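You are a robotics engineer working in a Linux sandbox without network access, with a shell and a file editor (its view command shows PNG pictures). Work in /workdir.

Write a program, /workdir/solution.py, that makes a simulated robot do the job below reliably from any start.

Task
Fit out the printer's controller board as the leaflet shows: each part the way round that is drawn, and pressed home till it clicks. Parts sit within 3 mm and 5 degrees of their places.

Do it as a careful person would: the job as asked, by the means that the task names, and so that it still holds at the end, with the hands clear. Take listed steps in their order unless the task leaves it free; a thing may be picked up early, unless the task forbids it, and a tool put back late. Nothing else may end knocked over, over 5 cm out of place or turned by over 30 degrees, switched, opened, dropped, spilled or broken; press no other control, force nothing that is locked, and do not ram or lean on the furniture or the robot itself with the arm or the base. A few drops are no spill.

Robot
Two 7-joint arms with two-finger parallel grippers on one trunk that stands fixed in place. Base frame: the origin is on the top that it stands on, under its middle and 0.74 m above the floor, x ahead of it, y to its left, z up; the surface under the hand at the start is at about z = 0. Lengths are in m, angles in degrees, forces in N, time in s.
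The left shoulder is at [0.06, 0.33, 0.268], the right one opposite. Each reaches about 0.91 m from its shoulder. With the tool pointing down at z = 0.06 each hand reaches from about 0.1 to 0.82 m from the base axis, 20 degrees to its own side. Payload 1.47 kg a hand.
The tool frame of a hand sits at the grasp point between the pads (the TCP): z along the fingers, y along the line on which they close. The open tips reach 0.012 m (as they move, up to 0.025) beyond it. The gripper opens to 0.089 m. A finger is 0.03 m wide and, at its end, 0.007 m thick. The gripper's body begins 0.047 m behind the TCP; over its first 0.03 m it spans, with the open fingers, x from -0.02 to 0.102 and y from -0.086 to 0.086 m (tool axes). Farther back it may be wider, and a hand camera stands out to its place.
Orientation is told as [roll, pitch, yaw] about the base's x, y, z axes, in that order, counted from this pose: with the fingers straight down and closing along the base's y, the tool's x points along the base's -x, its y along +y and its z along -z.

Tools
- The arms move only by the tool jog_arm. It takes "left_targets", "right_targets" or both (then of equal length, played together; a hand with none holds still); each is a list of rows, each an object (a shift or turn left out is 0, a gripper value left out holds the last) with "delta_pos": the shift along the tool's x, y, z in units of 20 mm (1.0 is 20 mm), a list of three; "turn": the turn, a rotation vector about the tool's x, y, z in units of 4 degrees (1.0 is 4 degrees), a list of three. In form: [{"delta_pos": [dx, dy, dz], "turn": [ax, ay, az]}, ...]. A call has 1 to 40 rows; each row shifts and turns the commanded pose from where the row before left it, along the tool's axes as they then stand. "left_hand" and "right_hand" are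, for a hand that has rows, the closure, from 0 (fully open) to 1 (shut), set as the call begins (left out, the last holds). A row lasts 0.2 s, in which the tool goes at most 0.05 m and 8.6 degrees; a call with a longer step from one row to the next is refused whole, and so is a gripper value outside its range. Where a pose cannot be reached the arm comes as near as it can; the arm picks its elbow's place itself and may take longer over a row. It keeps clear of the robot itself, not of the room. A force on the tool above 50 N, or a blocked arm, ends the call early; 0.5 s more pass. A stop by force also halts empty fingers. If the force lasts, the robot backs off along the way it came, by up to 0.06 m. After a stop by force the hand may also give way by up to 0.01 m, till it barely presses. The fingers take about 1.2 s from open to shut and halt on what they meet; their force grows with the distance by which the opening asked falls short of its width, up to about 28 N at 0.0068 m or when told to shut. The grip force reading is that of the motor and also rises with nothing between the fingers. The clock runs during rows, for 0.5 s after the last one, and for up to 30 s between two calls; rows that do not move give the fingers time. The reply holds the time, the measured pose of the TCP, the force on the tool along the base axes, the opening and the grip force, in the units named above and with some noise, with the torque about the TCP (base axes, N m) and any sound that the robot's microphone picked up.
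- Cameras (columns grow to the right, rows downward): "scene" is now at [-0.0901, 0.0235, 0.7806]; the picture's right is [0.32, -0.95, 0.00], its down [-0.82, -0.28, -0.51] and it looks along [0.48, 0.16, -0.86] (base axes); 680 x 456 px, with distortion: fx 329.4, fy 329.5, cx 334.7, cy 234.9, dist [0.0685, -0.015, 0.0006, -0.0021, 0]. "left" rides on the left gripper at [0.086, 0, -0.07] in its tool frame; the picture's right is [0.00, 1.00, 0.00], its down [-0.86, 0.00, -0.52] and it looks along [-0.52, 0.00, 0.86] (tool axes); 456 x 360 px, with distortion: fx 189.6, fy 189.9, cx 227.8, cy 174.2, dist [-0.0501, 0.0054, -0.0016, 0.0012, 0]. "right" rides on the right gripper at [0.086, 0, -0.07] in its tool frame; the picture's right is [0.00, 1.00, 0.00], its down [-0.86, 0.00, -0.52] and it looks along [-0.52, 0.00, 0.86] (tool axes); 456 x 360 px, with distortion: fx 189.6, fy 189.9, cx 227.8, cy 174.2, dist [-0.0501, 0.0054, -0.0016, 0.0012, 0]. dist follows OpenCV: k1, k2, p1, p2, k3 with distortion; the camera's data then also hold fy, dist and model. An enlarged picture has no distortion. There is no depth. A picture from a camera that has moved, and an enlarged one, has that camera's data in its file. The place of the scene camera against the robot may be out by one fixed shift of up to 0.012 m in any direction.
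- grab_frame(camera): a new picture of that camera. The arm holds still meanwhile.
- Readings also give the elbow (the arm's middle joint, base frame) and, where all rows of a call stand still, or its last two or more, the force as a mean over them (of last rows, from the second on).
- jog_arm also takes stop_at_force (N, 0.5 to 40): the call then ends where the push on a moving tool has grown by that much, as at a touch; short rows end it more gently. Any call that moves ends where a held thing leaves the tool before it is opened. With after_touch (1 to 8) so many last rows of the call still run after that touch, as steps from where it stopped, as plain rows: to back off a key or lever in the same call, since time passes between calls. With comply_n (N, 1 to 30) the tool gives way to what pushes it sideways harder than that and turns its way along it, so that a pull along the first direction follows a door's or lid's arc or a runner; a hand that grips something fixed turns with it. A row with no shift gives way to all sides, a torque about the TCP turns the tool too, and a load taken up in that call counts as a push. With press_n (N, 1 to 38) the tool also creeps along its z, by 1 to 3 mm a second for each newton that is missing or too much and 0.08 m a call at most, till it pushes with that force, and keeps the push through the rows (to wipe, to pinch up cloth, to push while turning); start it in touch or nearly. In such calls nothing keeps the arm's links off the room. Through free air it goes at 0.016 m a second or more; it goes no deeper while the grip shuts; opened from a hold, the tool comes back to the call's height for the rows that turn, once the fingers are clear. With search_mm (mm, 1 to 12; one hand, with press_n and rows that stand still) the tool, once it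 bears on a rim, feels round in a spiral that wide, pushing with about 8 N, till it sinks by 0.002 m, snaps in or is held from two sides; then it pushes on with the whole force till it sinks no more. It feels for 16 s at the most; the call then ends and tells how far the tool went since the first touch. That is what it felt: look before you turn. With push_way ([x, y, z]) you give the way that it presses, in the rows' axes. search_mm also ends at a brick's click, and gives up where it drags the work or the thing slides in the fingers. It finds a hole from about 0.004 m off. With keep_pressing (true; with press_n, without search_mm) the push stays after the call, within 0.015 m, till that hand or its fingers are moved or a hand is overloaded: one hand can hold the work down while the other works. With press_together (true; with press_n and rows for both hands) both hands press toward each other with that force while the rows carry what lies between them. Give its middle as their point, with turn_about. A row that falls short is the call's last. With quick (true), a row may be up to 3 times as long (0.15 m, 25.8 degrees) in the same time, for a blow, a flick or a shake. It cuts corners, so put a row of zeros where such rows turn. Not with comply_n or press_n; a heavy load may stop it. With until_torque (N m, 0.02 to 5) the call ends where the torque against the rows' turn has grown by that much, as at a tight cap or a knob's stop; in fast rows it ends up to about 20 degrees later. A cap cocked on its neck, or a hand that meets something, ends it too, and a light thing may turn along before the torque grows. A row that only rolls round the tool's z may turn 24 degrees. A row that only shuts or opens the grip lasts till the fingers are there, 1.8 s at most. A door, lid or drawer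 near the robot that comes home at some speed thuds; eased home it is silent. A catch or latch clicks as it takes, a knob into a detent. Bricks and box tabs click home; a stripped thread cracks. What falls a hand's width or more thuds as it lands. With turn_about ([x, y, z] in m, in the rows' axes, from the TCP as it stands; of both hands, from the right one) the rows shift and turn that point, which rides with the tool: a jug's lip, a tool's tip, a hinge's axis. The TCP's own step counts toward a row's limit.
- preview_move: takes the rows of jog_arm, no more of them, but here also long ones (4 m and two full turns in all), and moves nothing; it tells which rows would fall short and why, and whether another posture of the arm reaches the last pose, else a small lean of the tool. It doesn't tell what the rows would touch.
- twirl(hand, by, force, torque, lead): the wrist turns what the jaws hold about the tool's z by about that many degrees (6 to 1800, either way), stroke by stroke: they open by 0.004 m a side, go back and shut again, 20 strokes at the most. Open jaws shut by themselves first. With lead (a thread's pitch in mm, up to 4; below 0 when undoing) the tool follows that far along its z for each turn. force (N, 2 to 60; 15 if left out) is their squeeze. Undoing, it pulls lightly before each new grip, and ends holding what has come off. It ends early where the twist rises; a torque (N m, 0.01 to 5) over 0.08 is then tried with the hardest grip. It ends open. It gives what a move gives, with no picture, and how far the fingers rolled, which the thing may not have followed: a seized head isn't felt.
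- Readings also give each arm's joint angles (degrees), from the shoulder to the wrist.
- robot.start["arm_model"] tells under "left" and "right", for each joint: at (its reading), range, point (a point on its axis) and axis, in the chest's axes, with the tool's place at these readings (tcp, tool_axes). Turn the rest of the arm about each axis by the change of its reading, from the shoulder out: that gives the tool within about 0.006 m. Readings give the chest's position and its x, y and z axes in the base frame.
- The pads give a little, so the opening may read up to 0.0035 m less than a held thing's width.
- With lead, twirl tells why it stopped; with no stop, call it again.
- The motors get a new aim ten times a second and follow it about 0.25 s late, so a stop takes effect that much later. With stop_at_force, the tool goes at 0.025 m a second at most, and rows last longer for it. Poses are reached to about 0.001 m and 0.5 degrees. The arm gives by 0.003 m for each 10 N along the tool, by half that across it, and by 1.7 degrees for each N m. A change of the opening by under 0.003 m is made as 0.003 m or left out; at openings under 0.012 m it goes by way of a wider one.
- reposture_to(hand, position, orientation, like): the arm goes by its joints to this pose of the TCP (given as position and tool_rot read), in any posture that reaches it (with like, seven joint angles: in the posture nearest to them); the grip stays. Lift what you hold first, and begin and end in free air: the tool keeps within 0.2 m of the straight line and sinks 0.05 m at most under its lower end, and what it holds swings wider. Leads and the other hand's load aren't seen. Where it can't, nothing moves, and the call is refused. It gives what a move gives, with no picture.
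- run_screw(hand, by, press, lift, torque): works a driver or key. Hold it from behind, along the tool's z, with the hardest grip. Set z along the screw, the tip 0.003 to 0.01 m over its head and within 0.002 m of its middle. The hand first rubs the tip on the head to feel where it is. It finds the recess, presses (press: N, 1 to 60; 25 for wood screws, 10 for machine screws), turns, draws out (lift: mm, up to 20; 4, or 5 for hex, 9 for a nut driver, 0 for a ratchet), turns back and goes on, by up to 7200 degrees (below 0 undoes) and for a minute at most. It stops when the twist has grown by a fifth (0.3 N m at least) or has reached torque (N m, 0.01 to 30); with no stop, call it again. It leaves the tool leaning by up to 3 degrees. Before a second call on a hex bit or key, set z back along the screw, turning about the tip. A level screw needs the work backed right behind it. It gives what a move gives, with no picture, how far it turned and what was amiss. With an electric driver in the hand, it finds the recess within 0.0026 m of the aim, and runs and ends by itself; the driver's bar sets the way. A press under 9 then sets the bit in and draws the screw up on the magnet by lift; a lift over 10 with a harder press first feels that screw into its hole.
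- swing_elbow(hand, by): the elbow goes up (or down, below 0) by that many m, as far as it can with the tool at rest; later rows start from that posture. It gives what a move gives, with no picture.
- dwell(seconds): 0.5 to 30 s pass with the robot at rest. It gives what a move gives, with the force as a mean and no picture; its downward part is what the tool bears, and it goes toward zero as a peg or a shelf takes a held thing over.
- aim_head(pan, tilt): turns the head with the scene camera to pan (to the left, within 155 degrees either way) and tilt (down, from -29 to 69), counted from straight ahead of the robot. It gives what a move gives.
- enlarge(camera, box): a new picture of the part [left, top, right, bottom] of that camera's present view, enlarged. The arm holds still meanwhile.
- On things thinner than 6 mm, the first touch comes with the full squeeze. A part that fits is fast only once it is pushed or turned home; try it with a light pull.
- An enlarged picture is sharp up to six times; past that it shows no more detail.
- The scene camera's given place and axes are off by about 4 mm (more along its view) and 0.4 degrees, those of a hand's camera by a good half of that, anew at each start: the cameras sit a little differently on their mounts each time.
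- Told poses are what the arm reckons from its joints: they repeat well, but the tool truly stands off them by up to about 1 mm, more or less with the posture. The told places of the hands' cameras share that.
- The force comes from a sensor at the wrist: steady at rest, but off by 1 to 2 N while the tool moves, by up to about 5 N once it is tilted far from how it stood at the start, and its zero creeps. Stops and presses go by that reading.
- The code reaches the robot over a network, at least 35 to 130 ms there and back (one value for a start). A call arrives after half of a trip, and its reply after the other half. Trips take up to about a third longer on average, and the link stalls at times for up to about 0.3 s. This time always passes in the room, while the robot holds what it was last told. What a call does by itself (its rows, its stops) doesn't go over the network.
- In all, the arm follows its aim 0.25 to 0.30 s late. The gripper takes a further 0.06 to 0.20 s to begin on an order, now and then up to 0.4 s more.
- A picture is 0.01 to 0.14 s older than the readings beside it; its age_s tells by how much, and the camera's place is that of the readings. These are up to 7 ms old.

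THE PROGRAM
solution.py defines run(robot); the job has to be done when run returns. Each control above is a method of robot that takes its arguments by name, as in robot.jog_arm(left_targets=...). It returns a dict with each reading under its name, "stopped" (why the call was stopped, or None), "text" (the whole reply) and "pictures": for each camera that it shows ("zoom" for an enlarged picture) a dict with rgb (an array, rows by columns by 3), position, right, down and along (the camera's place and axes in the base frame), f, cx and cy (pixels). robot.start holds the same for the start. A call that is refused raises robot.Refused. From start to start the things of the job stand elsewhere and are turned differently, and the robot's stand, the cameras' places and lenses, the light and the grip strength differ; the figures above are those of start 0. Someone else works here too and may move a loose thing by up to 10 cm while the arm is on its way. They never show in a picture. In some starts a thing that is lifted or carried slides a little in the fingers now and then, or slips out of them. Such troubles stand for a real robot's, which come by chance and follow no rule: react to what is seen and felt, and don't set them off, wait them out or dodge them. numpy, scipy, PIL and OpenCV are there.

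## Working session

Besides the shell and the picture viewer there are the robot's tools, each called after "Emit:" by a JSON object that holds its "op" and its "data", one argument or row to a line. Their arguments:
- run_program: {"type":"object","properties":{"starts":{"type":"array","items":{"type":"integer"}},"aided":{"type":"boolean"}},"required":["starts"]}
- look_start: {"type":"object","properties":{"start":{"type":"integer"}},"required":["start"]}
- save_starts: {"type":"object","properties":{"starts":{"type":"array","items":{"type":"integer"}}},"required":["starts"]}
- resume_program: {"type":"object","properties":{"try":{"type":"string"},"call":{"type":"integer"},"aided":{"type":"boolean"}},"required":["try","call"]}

Start 0 reads:
t: 0.0
left_position: [0.4384, 0.4674, 0.2668]
left_tool_rot: [0.0, 0.0, 0.0]
left_contact_force: [0.0, 0.0, 0.0]
left_torque: [0.0, 0.0, 0.0]
left_width: 0.0887
left_grip_force: 0.1
left_joint angles: [-67.8, -19.8, 42.3, 124.9, 14.0, 70.5, 148.0]
left_elbow: [0.069, 0.258, 0.5568]
right_position: [0.458, 0.0664, 0.2749]
right_tool_rot: [0.0, 0.0, 0.0]
right_contact_force: [0.0, 0.0, 0.0]
right_torque: [0.0, 0.0, 0.0]
right_width: 0.0887
right_grip_force: 0.0
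right_joint angles: [41.0, 16.8, 4.6, 87.9, -1.4, 75.3, -134.3]
right_elbow: [0.159, -0.2379, 0.5328]
chest position: [0.0001, -0.0, 0.2679]
chest axes: [[1.0, 0.0002, 0.0], [-0.0002, 1.0, 0.0], [0.0, 0.0, 1.0]]
head pan, tilt: [18.6, 59.6]
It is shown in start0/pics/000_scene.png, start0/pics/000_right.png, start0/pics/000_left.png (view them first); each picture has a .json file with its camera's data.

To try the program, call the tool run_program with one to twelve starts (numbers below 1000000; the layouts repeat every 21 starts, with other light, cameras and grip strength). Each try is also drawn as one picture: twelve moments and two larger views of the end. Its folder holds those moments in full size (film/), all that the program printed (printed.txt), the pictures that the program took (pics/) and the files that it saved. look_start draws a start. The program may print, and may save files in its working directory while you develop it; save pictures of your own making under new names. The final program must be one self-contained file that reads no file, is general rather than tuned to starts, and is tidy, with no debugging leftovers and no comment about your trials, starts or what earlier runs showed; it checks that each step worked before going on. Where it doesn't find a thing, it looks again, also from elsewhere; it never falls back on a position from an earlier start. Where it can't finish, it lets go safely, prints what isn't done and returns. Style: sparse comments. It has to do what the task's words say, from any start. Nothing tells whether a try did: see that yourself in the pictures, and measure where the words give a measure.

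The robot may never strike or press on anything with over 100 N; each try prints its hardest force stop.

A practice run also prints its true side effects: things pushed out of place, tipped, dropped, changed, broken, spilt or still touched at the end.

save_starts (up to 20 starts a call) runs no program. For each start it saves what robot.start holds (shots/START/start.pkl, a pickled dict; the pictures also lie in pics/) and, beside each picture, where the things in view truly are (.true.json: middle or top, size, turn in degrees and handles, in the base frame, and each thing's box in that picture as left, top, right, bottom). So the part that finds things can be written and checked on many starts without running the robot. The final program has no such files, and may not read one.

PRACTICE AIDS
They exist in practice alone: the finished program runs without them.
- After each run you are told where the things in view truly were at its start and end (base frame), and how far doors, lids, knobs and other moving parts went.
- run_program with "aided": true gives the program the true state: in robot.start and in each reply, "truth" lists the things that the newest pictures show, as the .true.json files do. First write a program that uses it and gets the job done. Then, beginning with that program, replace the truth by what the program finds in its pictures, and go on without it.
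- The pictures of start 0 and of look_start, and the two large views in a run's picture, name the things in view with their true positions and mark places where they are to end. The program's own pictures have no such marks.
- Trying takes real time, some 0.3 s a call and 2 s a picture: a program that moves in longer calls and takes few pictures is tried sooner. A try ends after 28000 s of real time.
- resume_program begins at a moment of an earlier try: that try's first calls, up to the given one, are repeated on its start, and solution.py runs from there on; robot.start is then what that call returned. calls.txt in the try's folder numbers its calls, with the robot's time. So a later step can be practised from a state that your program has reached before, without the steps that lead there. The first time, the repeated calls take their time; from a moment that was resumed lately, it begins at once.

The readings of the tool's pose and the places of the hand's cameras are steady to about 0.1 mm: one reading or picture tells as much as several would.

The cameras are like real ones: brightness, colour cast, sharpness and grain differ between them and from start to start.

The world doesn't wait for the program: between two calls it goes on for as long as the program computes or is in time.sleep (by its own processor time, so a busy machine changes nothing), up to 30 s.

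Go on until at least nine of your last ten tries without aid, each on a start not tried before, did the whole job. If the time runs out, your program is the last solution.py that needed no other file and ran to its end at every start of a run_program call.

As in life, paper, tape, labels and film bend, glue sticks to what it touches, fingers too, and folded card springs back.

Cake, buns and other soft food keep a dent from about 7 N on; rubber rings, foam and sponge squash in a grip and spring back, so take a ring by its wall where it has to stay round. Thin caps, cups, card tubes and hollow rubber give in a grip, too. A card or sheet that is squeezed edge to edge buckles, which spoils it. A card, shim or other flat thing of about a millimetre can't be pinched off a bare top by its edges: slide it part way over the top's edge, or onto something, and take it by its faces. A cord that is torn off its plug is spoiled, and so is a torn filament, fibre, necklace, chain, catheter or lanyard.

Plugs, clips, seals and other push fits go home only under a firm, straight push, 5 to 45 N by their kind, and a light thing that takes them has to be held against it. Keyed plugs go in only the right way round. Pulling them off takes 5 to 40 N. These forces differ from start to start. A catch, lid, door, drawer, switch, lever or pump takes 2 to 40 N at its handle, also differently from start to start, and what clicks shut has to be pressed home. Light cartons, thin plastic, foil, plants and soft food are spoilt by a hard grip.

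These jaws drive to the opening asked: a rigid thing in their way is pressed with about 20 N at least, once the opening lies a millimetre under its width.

```bash
cd /workdir; ls -laR . | head -50; cat start0/pics/*.json
```

```text
.:
total 16
drwxr-xr-x  4 agent agent 4096 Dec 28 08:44 .
drwxr-xr-x 22 root  root  4096 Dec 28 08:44 ..
drwxr-xr-x  2 agent agent 4096 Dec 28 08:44 pics
drwxr-xr-x  3 agent agent 4096 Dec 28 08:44 start0

./pics:
total 8
drwxr-xr-x 2 agent agent 4096 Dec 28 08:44 .
drwxr-xr-x 4 agent agent 4096 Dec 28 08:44 ..

./start0:
total 12
drwxr-xr-x 3 agent agent 4096 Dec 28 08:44 .
drwxr-xr-x 4 agent agent 4096 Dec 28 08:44 ..
drwxr-xr-x 2 agent agent 4096 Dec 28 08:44 pics

./start0/pics:
total 936
drwxr-xr-x 2 agent agent   4096 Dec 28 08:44 .
drwxr-xr-x 3 agent agent   4096 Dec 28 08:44 ..
-rw-r--r-- 1 agent agent    275 Jan  1  1970 000_left.json
-rw-r--r-- 1 agent agent 240631 Jan  1  1970 000_left.png
-rw-r--r-- 1 agent agent    275 Jan  1  1970 000_right.json
-rw-r--r-- 1 agent agent 250890 Jan  1  1970 000_right.png
-rw-r--r-- 1 agent agent    275 Jan  1  1970 000_scene.json
-rw-r--r-- 1 agent agent 440021 Jan  1  1970 000_scene.png
{"position": [0.3524, 0.4681, 0.3374], "right": [-0.0012, 1.0, -0.0005], "down": [0.8551, 0.0012, 0.5186], "along": [0.5186, 0.0002, -0.8551], "f": 189.6, "cx": 227.8, "cy": 174.2, "fy": 189.9, "dist": [-0.0501, 0.0054, -0.0016, 0.0012, 0], "model": "radial", "age_s": 0.074}{"position": [0.3729, 0.0664, 0.3448], "right": [-0.0015, 1.0, -0.0005], "down": [0.8553, 0.0016, 0.5181], "along": [0.5181, 0.0004, -0.8553], "f": 189.6, "cx": 227.8, "cy": 174.2, "fy": 189.9, "dist": [-0.0501, 0.0054, -0.0016, 0.0012, 0], "model": "radial", "age_s": 0.067}{"position": [-0.0901, 0.0235, 0.7806], "right": [0.3187, -0.9478, 0.0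], "down": [-0.8179, -0.275, -0.5054], "along": [0.479, 0.1611, -0.8629], "f": 329.4, "cx": 334.7, "cy": 234.9, "fy": 329.5, "dist": [0.0685, -0.015, 0.0006, -0.0021, 0], "model": "radial", "age_s": 0.099}
```

View /workdir/start0/pics/000_scene.png

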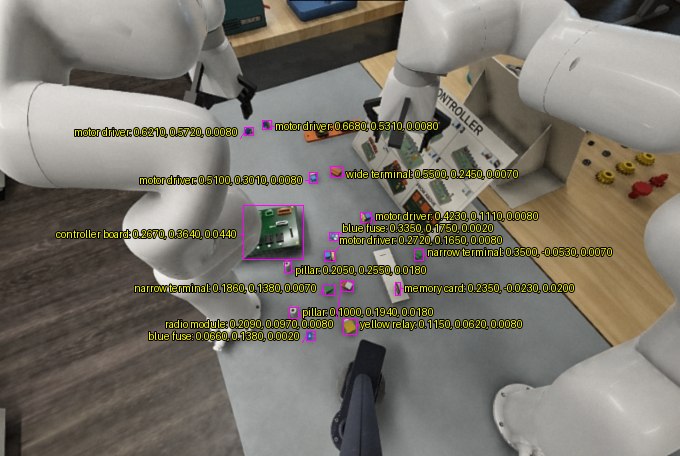

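View /workdir/start0/pics/000_right.png

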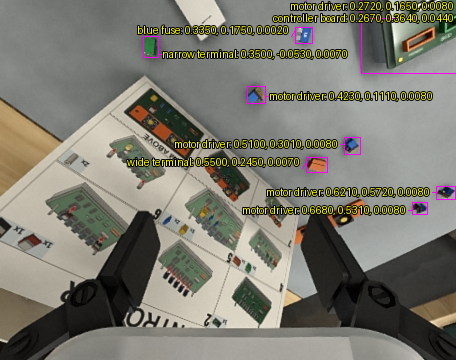

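View /workdir/start0/pics/000_left.png

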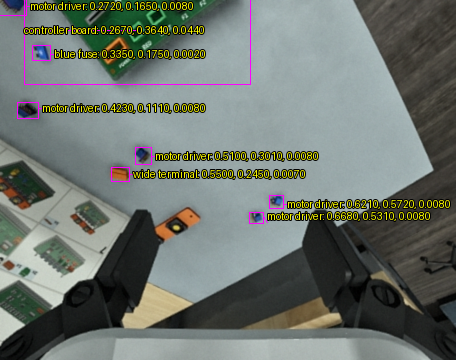

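Emit:
{"op": "save_starts", "data": {
  "starts": [0,1,2,3,4,5,6,7,8,9,10,11,12,13,14,15,16,17,18,19]
}}

```text
shots/0: start.pkl, pics/000_scene.true.json, pics/000_right.true.json, pics/000_left.true.json
shots/1: start.pkl, pics/000_scene.true.json, pics/000_right.true.json, pics/000_left.true.json
shots/2: start.pkl, pics/000_scene.true.json, pics/000_right.true.json, pics/000_left.true.json
shots/3: start.pkl, pics/000_scene.true.json, pics/000_right.true.json, pics/000_left.true.json
shots/4: start.pkl, pics/000_scene.true.json, pics/000_right.true.json, pics/000_left.true.json
shots/5: start.pkl, pics/000_scene.true.json, pics/000_right.true.json, pics/000_left.true.json
shots/6: start.pkl, pics/000_scene.true.json, pics/000_right.true.json, pics/000_left.true.json
shots/7: start.pkl, pics/000_scene.true.json, pics/000_right.true.json, pics/000_left.true.json
shots/8: start.pkl, pics/000_scene.true.json, pics/000_right.true.json, pics/000_left.true.json
shots/9: start.pkl, pics/000_scene.true.json, pics/000_right.true.json, pics/000_left.true.json
shots/10: start.pkl, pics/000_scene.true.json, pics/000_right.true.json, pics/000_left.true.json
shots/11: start.pkl, pics/000_scene.true.json, pics/000_right.true.json, pics/000_left.true.json
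shots/12: start.pkl, pics/000_scene.true.json, pics/000_right.true.json, pics/000_left.true.json
shots/13: start.pkl, pics/000_scene.true.json, pics/000_right.true.json, pics/000_left.true.json
shots/14: start.pkl, pics/000_scene.true.json, pics/000_right.true.json, pics/000_left.true.json
shots/15: start.pkl, pics/000_scene.true.json, pics/000_right.true.json, pics/000_left.true.json
shots/16: start.pkl, pics/000_scene.true.json, pics/000_right.true.json, pics/000_left.true.json
shots/17: start.pkl, pics/000_scene.true.json, pics/000_right.true.json, pics/000_left.true.json
shots/18: start.pkl, pics/000_scene.true.json, pics/000_right.true.json, pics/000_left.true.json
shots/19: start.pkl, pics/000_scene.true.json, pics/000_right.true.json, pics/000_left.true.json
```

Emit:
{"op": "look_start", "data": {
  "start": 1
}}

```text
t: 0.0
left_position: [0.3399, 0.1956, 0.353]
left_tool_rot: [-0.1, -0.1, -0.1]
left_contact_force: [0.0, 0.0, 0.0]
left_torque: [0.0, 0.0, 0.0]
left_width: 0.0888
left_grip_force: 0.1
left_joint angles: [68.4, -39.0, -28.7, 125.2, -17.6, 90.0, -134.8]
left_elbow: [0.0289, 0.4773, 0.5248]
right_position: [0.3848, -0.0725, 0.2908]
right_tool_rot: [0.0, 0.0, 0.0]
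right_contact_force: [0.0, 0.0, 0.0]
right_torque: [0.0, 0.0, 0.0]
right_width: 0.0888
right_grip_force: 0.1
right_joint angles: [39.4, -12.4, -0.9, 119.7, -0.2, 72.7, -141.4]
right_elbow: [0.052, -0.3379, 0.5652]
chest position: [-0.0, 0.0, 0.2679]
chest axes: [[1.0, -0.0004, 0.0], [0.0004, 1.0, 0.0], [0.0, 0.0, 1.0]]
head pan, tilt: [8.8, 56.7]
pictures: runs/002_start1/pics/000_scene.png, runs/002_start1/pics/000_right.png, runs/002_start1/pics/000_left.png
```

```bash
cd /workdir; ls shots/0 shots/0/pics; cat shots/0/pics/000_scene.true.json; echo; python3 -c "
import pickle
d=pickle.load(open('shots/0/start.pkl','rb'))
for k,v in d.items():
    if k=='pictures':
        for c,p in v.items(): print(c,{a:(b if a!='rgb' else b.shape) for a,b in p.items()})
    else: print(k,v)
"; nproc; free -g; python3 -V; pip list 2>/dev/null
```

```text
shots/0:
pics
start.pkl

shots/0/pics:
000_left.json
000_left.png
000_left.true.json
000_right.json
000_right.png
000_right.true.json
000_scene.json
000_scene.png
000_scene.true.json
{"time_s": 0.0, "things": [{"name": "controller board", "centre": [0.267, 0.364, 0.044], "size": [0.22, 0.134, 0.088], "yaw": 119.0, "tilt": 0, "foot_top_z": [0.0, 0.088], "box": [243, 205, 303, 259]}, {"name": "pillar", "centre": [0.205, 0.255, 0.018], "size": [0.015, 0.014, 0.036], "yaw": 119.0, "tilt": 0, "foot_top_z": [0.0, 0.036], "box": [284, 261, 291, 272]}, {"name": "pillar", "centre": [0.1, 0.194, 0.018], "size": [0.015, 0.014, 0.036], "yaw": -23.0, "tilt": 0, "foot_top_z": [0.0, 0.036], "box": [289, 307, 298, 318]}, {"name": "yellow relay", "centre": [0.115, 0.062, 0.008], "size": [0.016, 0.023, 0.031], "yaw": 46.0, "tilt": 90, "foot_top_z": [0.0, 0.016], "box": [343, 318, 356, 334]}, {"name": "motor driver", "centre": [0.423, 0.111, 0.008],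 "size": [0.015, 0.02, 0.023], "yaw": -46.0, "tilt": 93, "foot_top_z": [-0.001, 0.016], "box": [360, 212, 371, 222]}, {"name": "motor driver", "centre": [0.668, 0.531, 0.008], "size": [0.015, 0.02, 0.023], "yaw": 116.0, "tilt": 93, "foot_top_z": [-0.001, 0.016], "box": [262, 120, 271, 129]}, {"name": "wide terminal", "centre": [0.55, 0.245, 0.007], "size": [0.031, 0.014, 0.022], "yaw": 76.0, "tilt": 90, "foot_top_z": [0.0, 0.014], "box": [330, 166, 342, 177]}, {"name": "motor driver", "centre": [0.51, 0.301, 0.008], "size": [0.015, 0.02, 0.023], "yaw": -135.0, "tilt": 93, "foot_top_z": [-0.001, 0.016], "box": [309, 172, 317, 183]}, {"name": "motor driver", "centre": [0.272, 0.165, 0.008], "size": [0.015, 0.02, 0.023], "yaw": 120.0, "tilt": 93, "foot_top_z": [-0.001, 0.016], "box": [324, 251, 335, 261]}, {"name": "blue fuse", "centre": [0.066, 0.138, 0.002], "size": [0.005, 0.019, 0.019], "yaw": -71.0, "tilt": 86, "foot_top_z": [-0.001, 0.006], "box": [306, 331, 315, 340]}, {"name": "blue fuse", "centre": [0.335, 0.175, 0.002], "size": [0.005, 0.019, 0.019], "yaw": -95.0, "tilt": 86, "foot_top_z": [-0.001, 0.006], "box": [329, 232, 338, 240]}, {"name": "radio module", "centre": [0.209, 0.097, 0.008], "size": [0.018, 0.028, 0.015], "yaw": 172.0, "tilt": 0, "foot_top_z": [0.0, 0.015], "box": [340, 280, 353, 291]}, {"name": "motor driver", "centre": [0.621, 0.572, 0.008], "size": [0.015, 0.02, 0.023], "yaw": 163.0, "tilt": 93, "foot_top_z": [-0.001, 0.016], "box": [244, 127, 253, 135]}, {"name": "narrow terminal", "centre": [0.186, 0.138, 0.007], "size": [0.016, 0.014, 0.022], "yaw": -130.0, "tilt": 90, "foot_top_z": [0.0, 0.014], "box": [323, 284, 334, 295]}, {"name": "narrow terminal", "centre": [0.35, -0.053, 0.007], "size": [0.016, 0.014, 0.022], "yaw": 72.0, "tilt": 90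, "foot_top_z": [0.0, 0.014], "box": [414, 249, 423, 260]}, {"name": "memory card", "centre": [0.235, -0.023, 0.02], "size": [0.024, 0.002, 0.032], "yaw": -146.0, "tilt": 3, "foot_top_z": [0.004, 0.036], "box": [395, 282, 400, 295]}]}
stopped None
text t: 0.0
left_position: [0.4384, 0.4674, 0.2668]
left_tool_rot: [0.0, 0.0, 0.0]
left_contact_force: [0.0, 0.0, 0.0]
left_torque: [0.0, 0.0, 0.0]
left_width: 0.0887
left_grip_force: 0.1
left_joint angles: [-67.8, -19.8, 42.3, 124.9, 14.0, 70.5, 148.0]
left_elbow: [0.069, 0.258, 0.5568]
right_position: [0.458, 0.0664, 0.2749]
right_tool_rot: [0.0, 0.0, 0.0]
right_contact_force: [0.0, 0.0, 0.0]
right_torque: [0.0, 0.0, 0.0]
right_width: 0.0887
right_grip_force: 0.0
right_joint angles: [41.0, 16.8, 4.6, 87.9, -1.4, 75.3, -134.3]
right_elbow: [0.159, -0.2379, 0.5328]
chest position: [0.0001, -0.0, 0.2679]
chest axes: [[1.0, 0.0002, 0.0], [-0.0002, 1.0, 0.0], [0.0, 0.0, 1.0]]
head pan, tilt: [18.6, 59.6]
t 0.0
left_position [0.4384, 0.4674, 0.2668]
left_tool_rot [0.0, 0.0, 0.0]
left_contact_force [0.0, 0.0, 0.0]
left_torque [0.0, 0.0, 0.0]
left_width 0.0887
left_grip_force 0.1
left_joint angles [-67.8, -19.8, 42.3, 124.9, 14.0, 70.5, 148.0]
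left_elbow [0.069, 0.258, 0.5568]
right_position [0.458, 0.0664, 0.2749]
right_tool_rot [0.0, 0.0, 0.0]
right_contact_force [0.0, 0.0, 0.0]
right_torque [0.0, 0.0, 0.0]
right_width 0.0887
right_grip_force 0.0
right_joint angles [41.0, 16.8, 4.6, 87.9, -1.4, 75.3, -134.3]
right_elbow [0.159, -0.2379, 0.5328]
chest position [0.0001, -0.0, 0.2679]
chest axes [[1.0, 0.0002, 0.0], [-0.0002, 1.0, 0.0], [0.0, 0.0, 1.0]]
head pan, tilt [18.6, 59.6]
scene {'position': array([-0.0901,  0.0235,  0.7806]), 'right': array([ 0.3187, -0.9478,  0.    ]), 'down': array([-0.8179, -0.275 , -0.5054]), 'along': array([ 0.479 ,  0.1611, -0.8629]), 'f': 329.4, 'cx': 334.7, 'cy': 234.9, 'fy': 329.5, 'dist': array([ 0.0685, -0.015 ,  0.0006, -0.0021,  0.    ]), 'model': 'radial', 'age_s': 0.099, 'rgb': (456, 680, 3)}
right {'position': array([0.3729, 0.0664, 0.3448]), 'right': array([-1.5e-03,  1.0e+00, -5.0e-04]), 'down': array([0.8553, 0.0016, 0.5181]), 'along': array([ 5.181e-01,  4.000e-04, -8.553e-01]), 'f': 189.6, 'cx': 227.8, 'cy': 174.2, 'fy': 189.9, 'dist': array([-0.0501,  0.0054, -0.0016,  0.0012,  0.    ]), 'model': 'radial', 'age_s': 0.067, 'rgb': (360, 456, 3)}
left {'position': array([0.3524, 0.4681, 0.3374]), 'right': array([-1.2e-03,  1.0e+00, -5.0e-04]), 'down': array([0.8551, 0.0012, 0.5186]), 'along': array([ 5.186e-01,  2.000e-04, -8.551e-01]), 'f': 189.6, 'cx': 227.8, 'cy': 174.2, 'fy': 189.9, 'dist': array([-0.0501,  0.0054, -0.0016,  0.0012,  0.    ]), 'model': 'radial', 'age_s': 0.074, 'rgb': (360, 456, 3)}
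arm_model {'left': {'at': [-67.84, -19.85, 42.32, 124.94, 14.03, 70.54, 147.99], 'range': [[-175.0, 175.0], [-116.0, 118.0], [-175.0, 175.0], [-3.0, 181.0], [-175.0, 175.0], [-95.0, 178.0], [-175.0, 175.0]], 'point': [[0.06, 0.33, 0.0], [0.06, 0.33, 0.0], [0.0225, 0.2379, 0.2756], [0.069, 0.2584, 0.2888], [0.374, 0.4269, 0.2457], [0.374, 0.4269, 0.2457], [0.4385, 0.4672, 0.1487]], 'axis': [[0.0, 0.0, -1.0], [-0.9261, 0.3773, 0.0], [0.1281, 0.3144, -0.9406], [-0.4458, 0.8655, 0.2286], [-0.7996, -0.4998, 0.3329], [-0.53, 0.848, 0.0001], [-0.0001, -0.0001, 1.0]], 'slides': [False, False, False, False, False, False, False], 'tcp': [0.4385, 0.4672, -0.0011], 'tool_axes': [[-1.0, 0.0001, -0.0001], [0.0001, 1.0, 0.0001], [0.0001, 0.0001, -1.0]]}, 'right': {'at': [41.04, 16.78, 4.58, 87.93, -1.36, 75.35, -134.25], 'range': [[-175.0, 175.0], [-116.0, 118.0], [-175.0, 175.0], [-3.0, 181.0], [-175.0, 175.0], [-95.0, 178.0], [-175.0, 175.0]], 'point': [[0.06, -0.33, 0.0], [0.06, -0.33, 0.0], [0.1238, -0.2745, 0.2806], [0.1588, -0.2384, 0.2655], [0.405, 0.0118, 0.2538], [0.405, 0.0118, 0.2538], [0.458, 0.0662, 0.1568]], 'axis': [[0.0, 0.0, 1.0], [-0.6565, 0.7543, 0.0], [0.2177, 0.1895, 0.9574], [-0.7121, 0.7017, 0.0231], [0.6749, 0.6932, -0.2529], [-0.7165, 0.6976, 0.0002], [-0.0001, 0.0001, -1.0]], 'slides': [False, False, False, False, False, False, False], 'tcp': [0.458, 0.0663, 0.007], 'tool_axes': [[-1.0, -0.0003, 0.0001], [-0.0003, 1.0, 0.0001], [-0.0001, 0.0001, -1.0]]}}
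2
               total        used        free      shared  buff/cache   available
Mem:               3           0           3           0           0           3
Swap:              0           0           0
Python 3.13.15
```

View /workdir/runs/002_start1/pics/000_scene.png

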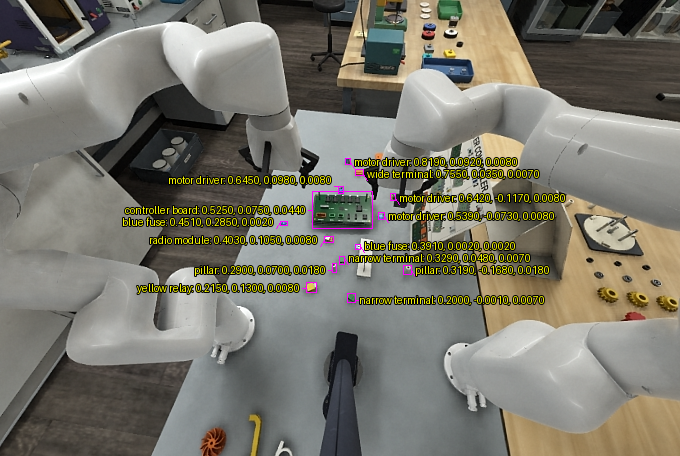

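```bash
cd /workdir; cat > showtrue.py <<'E'
import json,sys,glob
for s in map(int,sys.argv[1:]):
    seen={}
    for c in ['scene','left','right']:
        d=json.load(open(f'shots/{s}/pics/000_{c}.true.json'))
        for t in d['things']:
            seen[(t['name'],tuple(t['centre']))]=t
    print('--',s)
    for k in sorted(seen):
        t=seen[k]; print('  ',{a:b for a,b in t.items() if a!='box'}.values())
E
python3 showtrue.py 0 1 2 3 4 5 | sed 's/dict_values//'; python3 -c "
import numpy, scipy, cv2, PIL; print(numpy.__version__, scipy.__version__, cv2.__version__, PIL.__version__)
import pkgutil; print([m.name for m in pkgutil.iter_modules() if 'site-packages' in str(m.module_finder)])"; which gcc g++ cc clang
```

```text
-- 0
   (['blue fuse', [0.066, 0.138, 0.002], [0.005, 0.019, 0.019], -71.0, 86, [-0.001, 0.006]])
   (['blue fuse', [0.335, 0.175, 0.002], [0.005, 0.019, 0.019], -95.0, 86, [-0.001, 0.006]])
   (['controller board', [0.267, 0.364, 0.044], [0.22, 0.134, 0.088], 119.0, 0, [0.0, 0.088]])
   (['memory card', [0.235, -0.023, 0.02], [0.024, 0.002, 0.032], -146.0, 3, [0.004, 0.036]])
   (['motor driver', [0.272, 0.165, 0.008], [0.015, 0.02, 0.023], 120.0, 93, [-0.001, 0.016]])
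   (['motor driver', [0.423, 0.111, 0.008], [0.015, 0.02, 0.023], -46.0, 93, [-0.001, 0.016]])
   (['motor driver', [0.51, 0.301, 0.008], [0.015, 0.02, 0.023], -135.0, 93, [-0.001, 0.016]])
   (['motor driver', [0.621, 0.572, 0.008], [0.015, 0.02, 0.023], 163.0, 93, [-0.001, 0.016]])
   (['motor driver', [0.668, 0.531, 0.008], [0.015, 0.02, 0.023], 116.0, 93, [-0.001, 0.016]])
   (['narrow terminal', [0.186, 0.138, 0.007], [0.016, 0.014, 0.022], -130.0, 90, [0.0, 0.014]])
   (['narrow terminal', [0.35, -0.053, 0.007], [0.016, 0.014, 0.022], 72.0, 90, [0.0, 0.014]])
   (['pillar', [0.1, 0.194, 0.018], [0.015, 0.014, 0.036], -23.0, 0, [0.0, 0.036]])
   (['pillar', [0.205, 0.255, 0.018], [0.015, 0.014, 0.036], 119.0, 0, [0.0, 0.036]])
   (['radio module', [0.209, 0.097, 0.008], [0.018, 0.028, 0.015], 172.0, 0, [0.0, 0.015]])
   (['wide terminal', [0.55, 0.245, 0.007], [0.031, 0.014, 0.022], 76.0, 90, [0.0, 0.014]])
   (['yellow relay', [0.115, 0.062, 0.008], [0.016, 0.023, 0.031], 46.0, 90, [0.0, 0.016]])
-- 1
   (['blue fuse', [0.391, 0.002, 0.002], [0.005, 0.019, 0.019], -87.0, 86, [-0.001, 0.006]])
   (['blue fuse', [0.451, 0.285, 0.002], [0.005, 0.019, 0.019], -13.0, 86, [-0.001, 0.006]])
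   (['controller board', [0.525, 0.075, 0.044], [0.22, 0.134, 0.088], -84.0, 0, [0.0, 0.088]])
   (['memory card', [0.304, -0.029, 0.02], [0.024, 0.002, 0.032], 180.0, 3, [0.004, 0.036]])
   (['motor driver', [0.539, -0.073, 0.008], [0.015, 0.02, 0.023], -165.0, 93, [-0.001, 0.016]])
   (['motor driver', [0.642, -0.117, 0.008], [0.015, 0.02, 0.023], -71.0, 93, [-0.001, 0.016]])
   (['motor driver', [0.645, 0.098, 0.008], [0.015, 0.02, 0.023], -139.0, 93, [-0.001, 0.016]])
   (['motor driver', [0.722, -0.075, 0.008], [0.015, 0.02, 0.023], -166.0, 93, [-0.001, 0.016]])
   (['motor driver', [0.819, 0.092, 0.008], [0.015, 0.02, 0.023], 101.0, 93, [-0.001, 0.016]])
   (['narrow terminal', [0.2, -0.001, 0.007], [0.016, 0.014, 0.022], 149.0, 90, [0.0, 0.014]])
   (['narrow terminal', [0.329, 0.048, 0.007], [0.016, 0.014, 0.022], -79.0, 90, [0.0, 0.014]])
   (['pillar', [0.29, 0.07, 0.018], [0.015, 0.014, 0.036], -55.0, 0, [0.0, 0.036]])
   (['pillar', [0.319, -0.168, 0.018], [0.015, 0.014, 0.036], -101.0, 0, [0.0, 0.036]])
   (['radio module', [0.403, 0.105, 0.008], [0.018, 0.028, 0.015], -8.0, 0, [0.0, 0.015]])
   (['wide terminal', [0.755, 0.035, 0.007], [0.031, 0.014, 0.022], 94.0, 90, [0.0, 0.014]])
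   (['yellow relay', [0.215, 0.13, 0.008], [0.016, 0.023, 0.031], -57.0, 90, [0.0, 0.016]])
-- 2
   (['blue fuse', [0.241, 0.172, 0.002], [0.005, 0.019, 0.019], -6.0, 86, [-0.001, 0.006]])
   (['blue fuse', [0.609, -0.122, 0.002], [0.005, 0.019, 0.019], 17.0, 86, [-0.001, 0.006]])
   (['controller board', [0.565, 0.089, 0.044], [0.22, 0.134, 0.088], 93.0, 0, [0.0, 0.088]])
   (['memory card', [0.265, -0.007, 0.02], [0.024, 0.002, 0.032], 179.0, 3, [0.004, 0.036]])
   (['motor driver', [0.53, -0.058, 0.008], [0.015, 0.02, 0.023], -168.0, 93, [-0.001, 0.016]])
   (['motor driver', [0.682, -0.129, 0.008], [0.015, 0.02, 0.023], 14.0, 93, [-0.001, 0.016]])
   (['motor driver', [0.682, 0.223, 0.008], [0.015, 0.02, 0.023], 159.0, 93, [-0.001, 0.016]])
   (['motor driver', [0.719, 0.114, 0.008], [0.015, 0.02, 0.023], 41.0, 93, [-0.001, 0.016]])
   (['motor driver', [0.74, -0.069, 0.008], [0.015, 0.02, 0.023], 54.0, 93, [-0.001, 0.016]])
   (['narrow terminal', [0.327, -0.1, 0.007], [0.016, 0.014, 0.022], 24.0, 90, [0.0, 0.014]])
   (['narrow terminal', [0.485, -0.07, 0.007], [0.016, 0.014, 0.022], 21.0, 90, [0.0, 0.014]])
   (['pillar', [0.461, -0.129, 0.018], [0.015, 0.014, 0.036], 48.0, 0, [0.0, 0.036]])
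   (['pillar', [0.675, 0.041, 0.018], [0.015, 0.014, 0.036], -54.0, 0, [0.0, 0.036]])
   (['radio module', [0.43, 0.031, 0.008], [0.018, 0.028, 0.015], 127.0, 0, [0.0, 0.015]])
   (['wide terminal', [0.693, -0.006, 0.007], [0.031, 0.014, 0.022], -136.0, 90, [0.0, 0.014]])
   (['yellow relay', [0.415, 0.085, 0.008], [0.016, 0.023, 0.031], -89.0, 90, [0.0, 0.016]])
-- 3
   (['blue fuse', [0.255, 0.017, 0.002], [0.005, 0.019, 0.019], 145.0, 86, [-0.001, 0.006]])
   (['blue fuse', [0.572, 0.371, 0.002], [0.005, 0.019, 0.019], 80.0, 86, [-0.001, 0.006]])
   (['controller board', [0.34, 0.27, 0.044], [0.22, 0.134, 0.088], -134.0, 0, [0.0, 0.088]])
   (['memory card', [0.331, 0.002, 0.02], [0.024, 0.002, 0.032], -143.0, 3, [0.004, 0.036]])
   (['motor driver', [0.426, 0.182, 0.008], [0.015, 0.02, 0.023], 166.0, 93, [-0.001, 0.016]])
   (['motor driver', [0.482, 0.486, 0.008], [0.015, 0.02, 0.023], -154.0, 93, [-0.001, 0.016]])
   (['motor driver', [0.53, 0.314, 0.008], [0.015, 0.02, 0.023], 112.0, 93, [-0.001, 0.016]])
   (['motor driver', [0.592, 0.546, 0.008], [0.015, 0.02, 0.023], 140.0, 93, [-0.001, 0.016]])
   (['motor driver', [0.714, 0.428, 0.008], [0.015, 0.02, 0.023], -114.0, 93, [-0.001, 0.016]])
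   (['narrow terminal', [0.228, -0.101, 0.007], [0.016, 0.014, 0.022], 10.0, 90, [0.0, 0.014]])
   (['narrow terminal', [0.354, 0.136, 0.007], [0.016, 0.014, 0.022], -88.0, 90, [0.0, 0.014]])
   (['pillar', [0.265, 0.132, 0.018], [0.015, 0.014, 0.036], -176.0, 0, [0.0, 0.036]])
   (['pillar', [0.291, 0.092, 0.018], [0.015, 0.014, 0.036], -53.0, 0, [0.0, 0.036]])
   (['radio module', [0.191, 0.072, 0.008], [0.018, 0.028, 0.015], -81.0, 0, [0.0, 0.015]])
   (['wide terminal', [0.701, 0.482, 0.007], [0.031, 0.014, 0.022], -28.0, 90, [0.0, 0.014]])
   (['yellow relay', [0.217, 0.174, 0.008], [0.016, 0.023, 0.031], -15.0, 90, [0.0, 0.016]])
-- 4
   (['blue fuse', [0.227, 0.196, 0.002], [0.005, 0.019, 0.019], -78.0, 86, [-0.001, 0.006]])
   (['blue fuse', [0.415, -0.058, 0.002], [0.005, 0.019, 0.019], -8.0, 86, [-0.001, 0.006]])
   (['controller board', [0.408, 0.215, 0.044], [0.22, 0.134, 0.088], -25.0, 0, [0.0, 0.088]])
   (['memory card', [0.248, -0.048, 0.02], [0.024, 0.002, 0.032], -135.0, 3, [0.004, 0.036]])
   (['motor driver', [0.404, 0.028, 0.008], [0.015, 0.02, 0.023], -74.0, 93, [-0.001, 0.016]])
   (['motor driver', [0.447, 0.589, 0.008], [0.015, 0.02, 0.023], -27.0, 93, [-0.001, 0.016]])
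   (['motor driver', [0.504, 0.467, 0.008], [0.015, 0.02, 0.023], -143.0, 93, [-0.001, 0.016]])
   (['motor driver', [0.544, 0.369, 0.008], [0.015, 0.02, 0.023], 127.0, 93, [-0.001, 0.016]])
   (['motor driver', [0.605, 0.432, 0.008], [0.015, 0.02, 0.023], -43.0, 93, [-0.001, 0.016]])
   (['narrow terminal', [0.142, 0.056, 0.007], [0.016, 0.014, 0.022], 117.0, 90, [0.0, 0.014]])
   (['narrow terminal', [0.242, 0.281, 0.007], [0.016, 0.014, 0.022], -33.0, 90, [0.0, 0.014]])
   (['pillar', [0.275, 0.076, 0.018], [0.015, 0.014, 0.036], -83.0, 0, [0.0, 0.036]])
   (['pillar', [0.344, 0.385, 0.018], [0.015, 0.014, 0.036], 166.0, 0, [0.0, 0.036]])
   (['radio module', [0.293, 0.338, 0.008], [0.018, 0.028, 0.015], -12.0, 0, [0.0, 0.015]])
   (['wide terminal', [0.507, 0.408, 0.007], [0.031, 0.014, 0.022], -145.0, 90, [0.0, 0.014]])
   (['yellow relay', [0.314, -0.096, 0.008], [0.016, 0.023, 0.031], -50.0, 90, [0.0, 0.016]])
-- 5
   (['blue fuse', [0.456, 0.218, 0.002], [0.005, 0.019, 0.019], -43.0, 86, [-0.001, 0.006]])
   (['blue fuse', [0.534, 0.244, 0.002], [0.005, 0.019, 0.019], 170.0, 86, [-0.001, 0.006]])
   (['controller board', [0.283, 0.252, 0.044], [0.22, 0.134, 0.088], -117.0, 0, [0.0, 0.088]])
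   (['memory card', [0.188, -0.046, 0.02], [0.024, 0.002, 0.032], -127.0, 3, [0.004, 0.036]])
   (['motor driver', [0.374, 0.125, 0.008], [0.015, 0.02, 0.023], -132.0, 93, [-0.001, 0.016]])
   (['motor driver', [0.452, 0.39, 0.008], [0.015, 0.02, 0.023], -8.0, 93, [-0.001, 0.016]])
   (['motor driver', [0.478, 0.294, 0.008], [0.015, 0.02, 0.023], 0.0, 93, [-0.001, 0.016]])
   (['motor driver', [0.657, 0.472, 0.008], [0.015, 0.02, 0.023], 166.0, 93, [-0.001, 0.016]])
   (['motor driver', [0.683, 0.425, 0.008], [0.015, 0.02, 0.023], -104.0, 93, [-0.001, 0.016]])
   (['narrow terminal', [0.07, 0.168, 0.007], [0.016, 0.014, 0.022], -85.0, 90, [0.0, 0.014]])
   (['narrow terminal', [0.146, 0.102, 0.007], [0.016, 0.014, 0.022], -113.0, 90, [0.0, 0.014]])
   (['pillar', [0.071, 0.064, 0.018], [0.015, 0.014, 0.036], -170.0, 0, [0.0, 0.036]])
   (['pillar', [0.291, -0.067, 0.018], [0.015, 0.014, 0.036], -98.0, 0, [0.0, 0.036]])
   (['radio module', [0.443, 0.17, 0.008], [0.018, 0.028, 0.015], 48.0, 0, [0.0, 0.015]])
   (['wide terminal', [0.324, 0.52, 0.007], [0.031, 0.014, 0.022], 34.0, 90, [0.0, 0.014]])
   (['yellow relay', [0.395, 0.054, 0.008], [0.016, 0.023, 0.031], -40.0, 90, [0.0, 0.016]])
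2.3.5 1.16.1 4.12.0 12.3.0
['OpenGL', 'PIL', 'absl', 'etils', 'fsspec', 'glfw', 'importlib_resources', 'mujoco', 'numpy', 'scipy', 'typing_extensions', 'zipp']which: no gcc in (/usr/local/sbin:/usr/local/bin:/usr/sbin:/usr/bin:/sbin:/bin)
which: no g++ in (/usr/local/sbin:/usr/local/bin:/usr/sbin:/usr/bin:/sbin:/bin)
which: no cc in (/usr/local/sbin:/usr/local/bin:/usr/sbin:/usr/bin:/sbin:/bin)
which: no clang in (/usr/local/sbin:/usr/local/bin:/usr/sbin:/usr/bin:/sbin:/bin)
```

```bash
cd /workdir; python3 -c "
import cv2,numpy as np
for g in range(5):
    ims=[cv2.imread(f'shots/{s}/pics/000_scene.png') for s in range(g*4,g*4+4)]
    cv2.imwrite(f'/tmp/m{g}.png',np.vstack([np.hstack(ims[:2]),np.hstack(ims[2:])]))
"
```

```text
(no output)
```

View /tmp/m0.png

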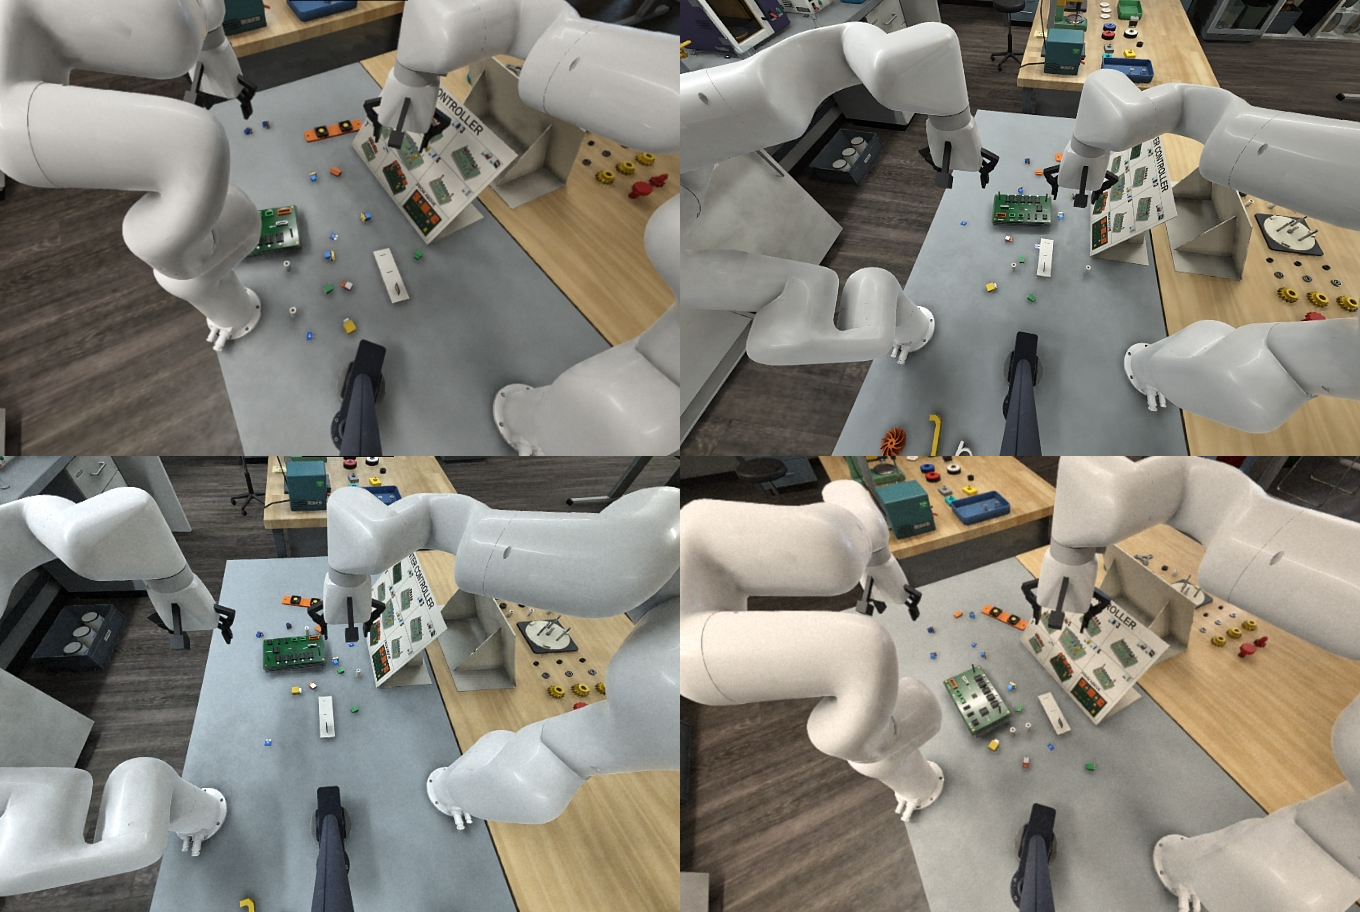

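```bash
cd /workdir; cat > lib0.py <<'E'
import numpy as np, cv2, pickle
from scipy.spatial.transform import Rotation as Rot
R0 = np.diag([-1., 1., -1.])
def rot_of(rpy): return Rot.from_euler('xyz', rpy, degrees=True).as_matrix() @ R0
def rpy_of(R): return Rot.from_matrix(R @ R0).as_euler('xyz', degrees=True)
class Bot:
    def __init__(s, robot):
        s.r = robot; s.last = robot.start
    def pose(s, h):
        return np.array(s.last[h + '_position']), rot_of(s.last[h + '_tool_rot'])
    def rows(s, p0, Ra, p1, Rb, step=0.04, ang=7.5):
        rv = Rot.from_matrix(Ra.T @ Rb).as_rotvec()
        n = int(max(1, np.ceil(np.linalg.norm(p1 - p0) / step), np.ceil(np.degrees(np.linalg.norm(rv)) / ang)))
        out = []; R = Ra
        for i in range(n):
            out.append({'delta_pos': list(map(float, R.T @ (p1 - p0) / n / 0.02)), 'turn': list(map(float, np.degrees(rv) / n / 4))})
            R = R @ Rot.from_rotvec(rv / n).as_matrix()
        return out
    def move(s, h, p, R=None, step=0.04, **kw):
        p0, Ra = s.pose(h)
        rows = s.rows(p0, Ra, np.array(p, float), Ra if R is None else R, step)
        for i in range(0, len(rows), 40):
            s.last = s.r.jog_arm(**{h + '_targets': rows[i:i + 40]}, **kw)
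        return s.last
E
cat lib0.py > solution.py; cat >> solution.py <<'E'
def run(robot):
    b = Bot(robot)
    r = b.move('right', [0.35, -0.45, 0.45]); print(r['text']); print(r.keys(), r['pictures'].keys())
    r = b.move('left', [0.35, 0.5, 0.4]); print(r['text'])
    r = robot.aim_head(pan=-15, tilt=45); print(r['text'], r['pictures'].keys())
    r = robot.grab_frame(camera='scene'); print(r['text'], r['pictures'].keys())
    r = robot.enlarge(camera='scene', box=[220, 120, 460, 340]); print(r['text'], {k:(v if k!='rgb' else v.shape) for k,v in r['pictures']['zoom'].items()})
    r = robot.enlarge(camera='scene', box=[300, 200, 400, 270]); print(r['text'], {k:(v if k!='rgb' else v.shape) for k,v in r['pictures']['zoom'].items()})
    r = robot.enlarge(camera='left', box=[200, 100, 276, 160]); print(r['text'], {k:(v if k!='rgb' else v.shape) for k,v in r['pictures']['zoom'].items()})
E
```

```text
(no output)
```

Emit:
{"op": "run_program", "data": {
  "starts": [1],
  "aided": true
}}

```text
start 1: the program ran to its end; ended at 7 s after 7 calls; force stops 0; side effects: none; picture: runs/003_start1/film.png
truly, at the start (base frame, m): controller board middle [0.525, 0.075, 0.044], turned -84.0 degrees; pillar middle [0.29, 0.07, 0.018], turned -55.0 degrees; pillar middle [0.319, -0.168, 0.018], turned -101.0 degrees; yellow relay middle [0.215, 0.13, 0.008], turned -57.0 degrees; motor driver middle [0.539, -0.073, 0.008], turned -165.0 degrees; motor driver middle [0.819, 0.092, 0.008], turned 101.0 degrees; wide terminal middle [0.755, 0.035, 0.007], turned 94.0 degrees; motor driver middle [0.645, 0.098, 0.008], turned -139.0 degrees; motor driver middle [0.642, -0.117, 0.008], turned -71.0 degrees; blue fuse middle [0.451, 0.285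, 0.002], turned -13.0 degrees; blue fuse middle [0.391, 0.002, 0.002], turned -87.0 degrees; radio module middle [0.403, 0.105, 0.008], turned -8.0 degrees; motor driver middle [0.722, -0.075, 0.008], turned -166.0 degrees; narrow terminal middle [0.329, 0.048, 0.007], turned -79.0 degrees; narrow terminal middle [0.2, -0.001, 0.007], turned 149.0 degrees; memory card middle [0.304, -0.029, 0.02], turned 180.0 degrees
truly, at the end (base frame, m): controller board middle [0.525, 0.075, 0.044], turned -84.0 degrees; pillar middle [0.29, 0.07, 0.018], turned -55.0 degrees; pillar middle [0.319, -0.168, 0.018], turned -101.0 degrees; yellow relay middle [0.215, 0.13, 0.008], turned -57.0 degrees; motor driver middle [0.539, -0.073, 0.008], turned -165.0 degrees; motor driver middle [0.819, 0.092, 0.008], turned 101.0 degrees; wide terminal middle [0.755, 0.035, 0.007], turned 94.0 degrees; motor driver middle [0.645, 0.098, 0.008], turned -139.0 degrees; motor driver middle [0.642, -0.117, 0.008], turned -71.0 degrees; blue fuse middle [0.451, 0.285, 0.002], turned -13.0 degrees; blue fuse middle [0.391, 0.002, 0.002], turned -87.0 degrees; radio module middle [0.403, 0.105, 0.008], turned -8.0 degrees; motor driver middle [0.722, -0.075, 0.008], turned -166.0 degrees; narrow terminal middle [0.329, 0.048, 0.007], turned -79.0 degrees; narrow terminal middle [0.2, -0.001, 0.007], turned 149.0 degrees; memory card middle [0.304, -0.029, 0.02], turned 180.0 degrees
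 tilt', 'truth', 'pictures']) dict_keys([])
t: 5.7
left_position: [0.3498, 0.4992, 0.4004]
left_tool_rot: [0.0, -0.1, -0.1]
left_contact_force: [0.2, 0.0, -0.1]
left_torque: [0.0, 0.02, 0.0]
left_width: 0.0888
left_grip_force: 0.0
left_joint angles: [61.4, -57.8, -44.3, 109.0, -40.2, 113.4, -164.8]
left_elbow: [-0.0169, 0.5482, 0.4561]
right_position: [0.3497, -0.4494, 0.4504]
right_tool_rot: [0.0, 0.0, 0.0]
right_contact_force: [0.2, 0.0, 0.0]
right_torque: [0.01, 0.03, 0.0]
right_width: 0.0888
right_grip_force: 0.0
right_joint angles: [46.7, -40.9, -37.4, 103.2, -24.9, 109.5, -172.1]
right_elbow: [-0.0269, -0.468, 0.5169]
left joints allow a turn about the tool's z of: [40.0, -360.0]
chest position: [-0.0, 0.0, 0.2679]
chest axes: [[1.0, 0.0, 0.0], [0.0, 1.0, 0.0], [0.0, 0.0, 1.0]]
head pan, tilt: [8.8, 56.7]
t: 7.1
left_position: [0.3498, 0.4992, 0.4005]
left_tool_rot: [-0.1, -0.1, -0.1]
left_contact_force: [-0.1, 0.0, 0.0]
left_torque: [-0.01, -0.02, 0.0]
left_width: 0.0888
left_grip_force: 0.1
left_joint angles: [61.4, -57.8, -44.3, 109.0, -40.1, 113.4, -164.8]
left_elbow: [-0.0169, 0.5482, 0.4561]
right_position: [0.3497, -0.4494, 0.4504]
right_tool_rot: [0.0, 0.0, 0.0]
right_contact_force: [0.2, -0.1, 0.1]
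right_torque: [0.02, 0.02, 0.0]
right_width: 0.0888
right_grip_force: 0.0
right_joint angles: [46.7, -40.9, -37.4, 103.2, -24.9, 109.5, -172.1]
right_elbow: [-0.0269, -0.468, 0.5169]
chest position: [-0.0, 0.0, 0.2679]
chest axes: [[1.0, 0.0, 0.0], [0.0, 1.0, 0.0], [0.0, 0.0, 1.0]]
head pan, tilt: [-15.0, 45.1] dict_keys([])
taken dict_keys(['scene'])
2.09 times; it has an f, cx and cy of its own {'position': array([-0.0725, -0.0235,  0.8015]), 'right': array([-0.2595, -0.9658,  0.    ]), 'down': array([-0.6839,  0.1837, -0.7061]), 'along': array([ 0.6819, -0.1832, -0.7081]), 'f': 540.5, 'cx': 328.6, 'cy': 237.7, 'age_s': 0.04, 'rgb': (455, 680, 3)}
6.52 times; it has an f, cx and cy of its own {'position': array([-0.0725, -0.0235,  0.8015]), 'right': array([-0.2595, -0.9657,  0.    ]), 'down': array([-0.6839,  0.1837, -0.7061]), 'along': array([ 0.6819, -0.1832, -0.7081]), 'f': 1681.8, 'cx': 240.7, 'cy': 226.8, 'age_s': 0.053, 'rgb': (455, 680, 3)}
5.94 times; it has an f, cx and cy of its own {'position': array([0.2648, 0.5002, 0.4711]), 'right': array([ 0.0019,  1.    , -0.0014]), 'down': array([ 0.8542, -0.0009,  0.5199]), 'along': array([ 0.5199, -0.0021, -0.8542]), 'f': 1126.4, 'cx': 167.1, 'cy': 443.6, 'age_s': 0.034, 'rgb': (360, 456, 3)}
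```

```bash
cd /workdir; ls -R runs/003_start1; cat runs/003_start1/calls.txt; head -50 runs/003_start1/printed.txt | cut -c1-400
```

```text
runs/003_start1:
calls.txt
film
film.png
pics
printed.txt
solution.py

runs/003_start1/film:
00_0s.png
01_0s.png
02_6s.png
03_6s.png
04_6s.png
05_6s.png
06_7s.png
07_7s.png
08_7s.png
09_7s.png
10_7s.png
11_7s.png

runs/003_start1/pics:
000_left.json
000_left.png
000_right.json
000_right.png
000_scene.json
000_scene.png
005_scene.json
005_scene.png
006_zoom.json
006_zoom.png
007_zoom.json
007_zoom.png
008_zoom.json
008_zoom.png
1 2.8 s jog_arm
2 5.7 s jog_arm
3 7.1 s aim_head
4 7.1 s grab_frame
5 7.2 s enlarge
6 7.3 s enlarge
7 7.3 s enlarge
t: 2.8
left_position: [0.3398, 0.1956, 0.3529]
left_tool_rot: [-0.1, -0.1, -0.1]
left_contact_force: [-0.1, 0.0, -0.1]
left_torque: [0.0, -0.02, 0.0]
left_width: 0.0888
left_grip_force: 0.0
left_joint angles: [68.4, -39.0, -28.7, 125.2, -17.6, 90.0, -134.8]
left_elbow: [0.0289, 0.4773, 0.5248]
right_position: [0.3497, -0.4502, 0.4509]
right_tool_rot: [0.2, -0.1, 0.0]
right_contact_force: [0.1, 0.3, 0.0]
right_torque: [-0.03, 0.01, 0.0]
right_width: 0.0888
right_grip_force: 0.0
right_joint angles: [46.9, -41.0, -37.6, 103.1, -24.9, 109.5, -172.1]
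right_elbow: [-0.0271, -0.4691, 0.5161]
right joints allow a turn about the tool's z of: [360.0, -50.0]
chest position: [-0.0, 0.0, 0.2679]
chest axes: [[1.0, 0.0, 0.0], [0.0, 1.0, 0.0], [0.0, 0.0, 1.0]]
head pan, tilt: [8.8, 56.7]
dict_keys(['stopped', 'text', 't', 'left_position', 'left_tool_rot', 'left_contact_force', 'left_torque', 'left_width', 'left_grip_force', 'left_joint angles', 'left_elbow', 'right_position', 'right_tool_rot', 'right_contact_force', 'right_torque', 'right_width', 'right_grip_force', 'right_joint angles', 'right_elbow', "right joints allow a turn about the tool's z of", 'chest position', 'chest axe
t: 5.7
left_position: [0.3498, 0.4992, 0.4004]
left_tool_rot: [0.0, -0.1, -0.1]
left_contact_force: [0.2, 0.0, -0.1]
left_torque: [0.0, 0.02, 0.0]
left_width: 0.0888
left_grip_force: 0.0
left_joint angles: [61.4, -57.8, -44.3, 109.0, -40.2, 113.4, -164.8]
left_elbow: [-0.0169, 0.5482, 0.4561]
right_position: [0.3497, -0.4494, 0.4504]
right_tool_rot: [0.0, 0.0, 0.0]
right_contact_force: [0.2, 0.0, 0.0]
right_torque: [0.01, 0.03, 0.0]
right_width: 0.0888
right_grip_force: 0.0
right_joint angles: [46.7, -40.9, -37.4, 103.2, -24.9, 109.5, -172.1]
right_elbow: [-0.0269, -0.468, 0.5169]
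left joints allow a turn about the tool's z of: [40.0, -360.0]
chest position: [-0.0, 0.0, 0.2679]
chest axes: [[1.0, 0.0, 0.0], [0.0, 1.0, 0.0], [0.0, 0.0, 1.0]]
head pan, tilt: [8.8, 56.7]
t: 7.1
left_position: [0.3498, 0.4992, 0.4005]
left_tool_rot: [-0.1, -0.1, -0.1]
left_contact_force: [-0.1, 0.0, 0.0]
left_torque: [-0.01, -0.02, 0.0]
left_width: 0.0888
left_grip_force: 0.1
```

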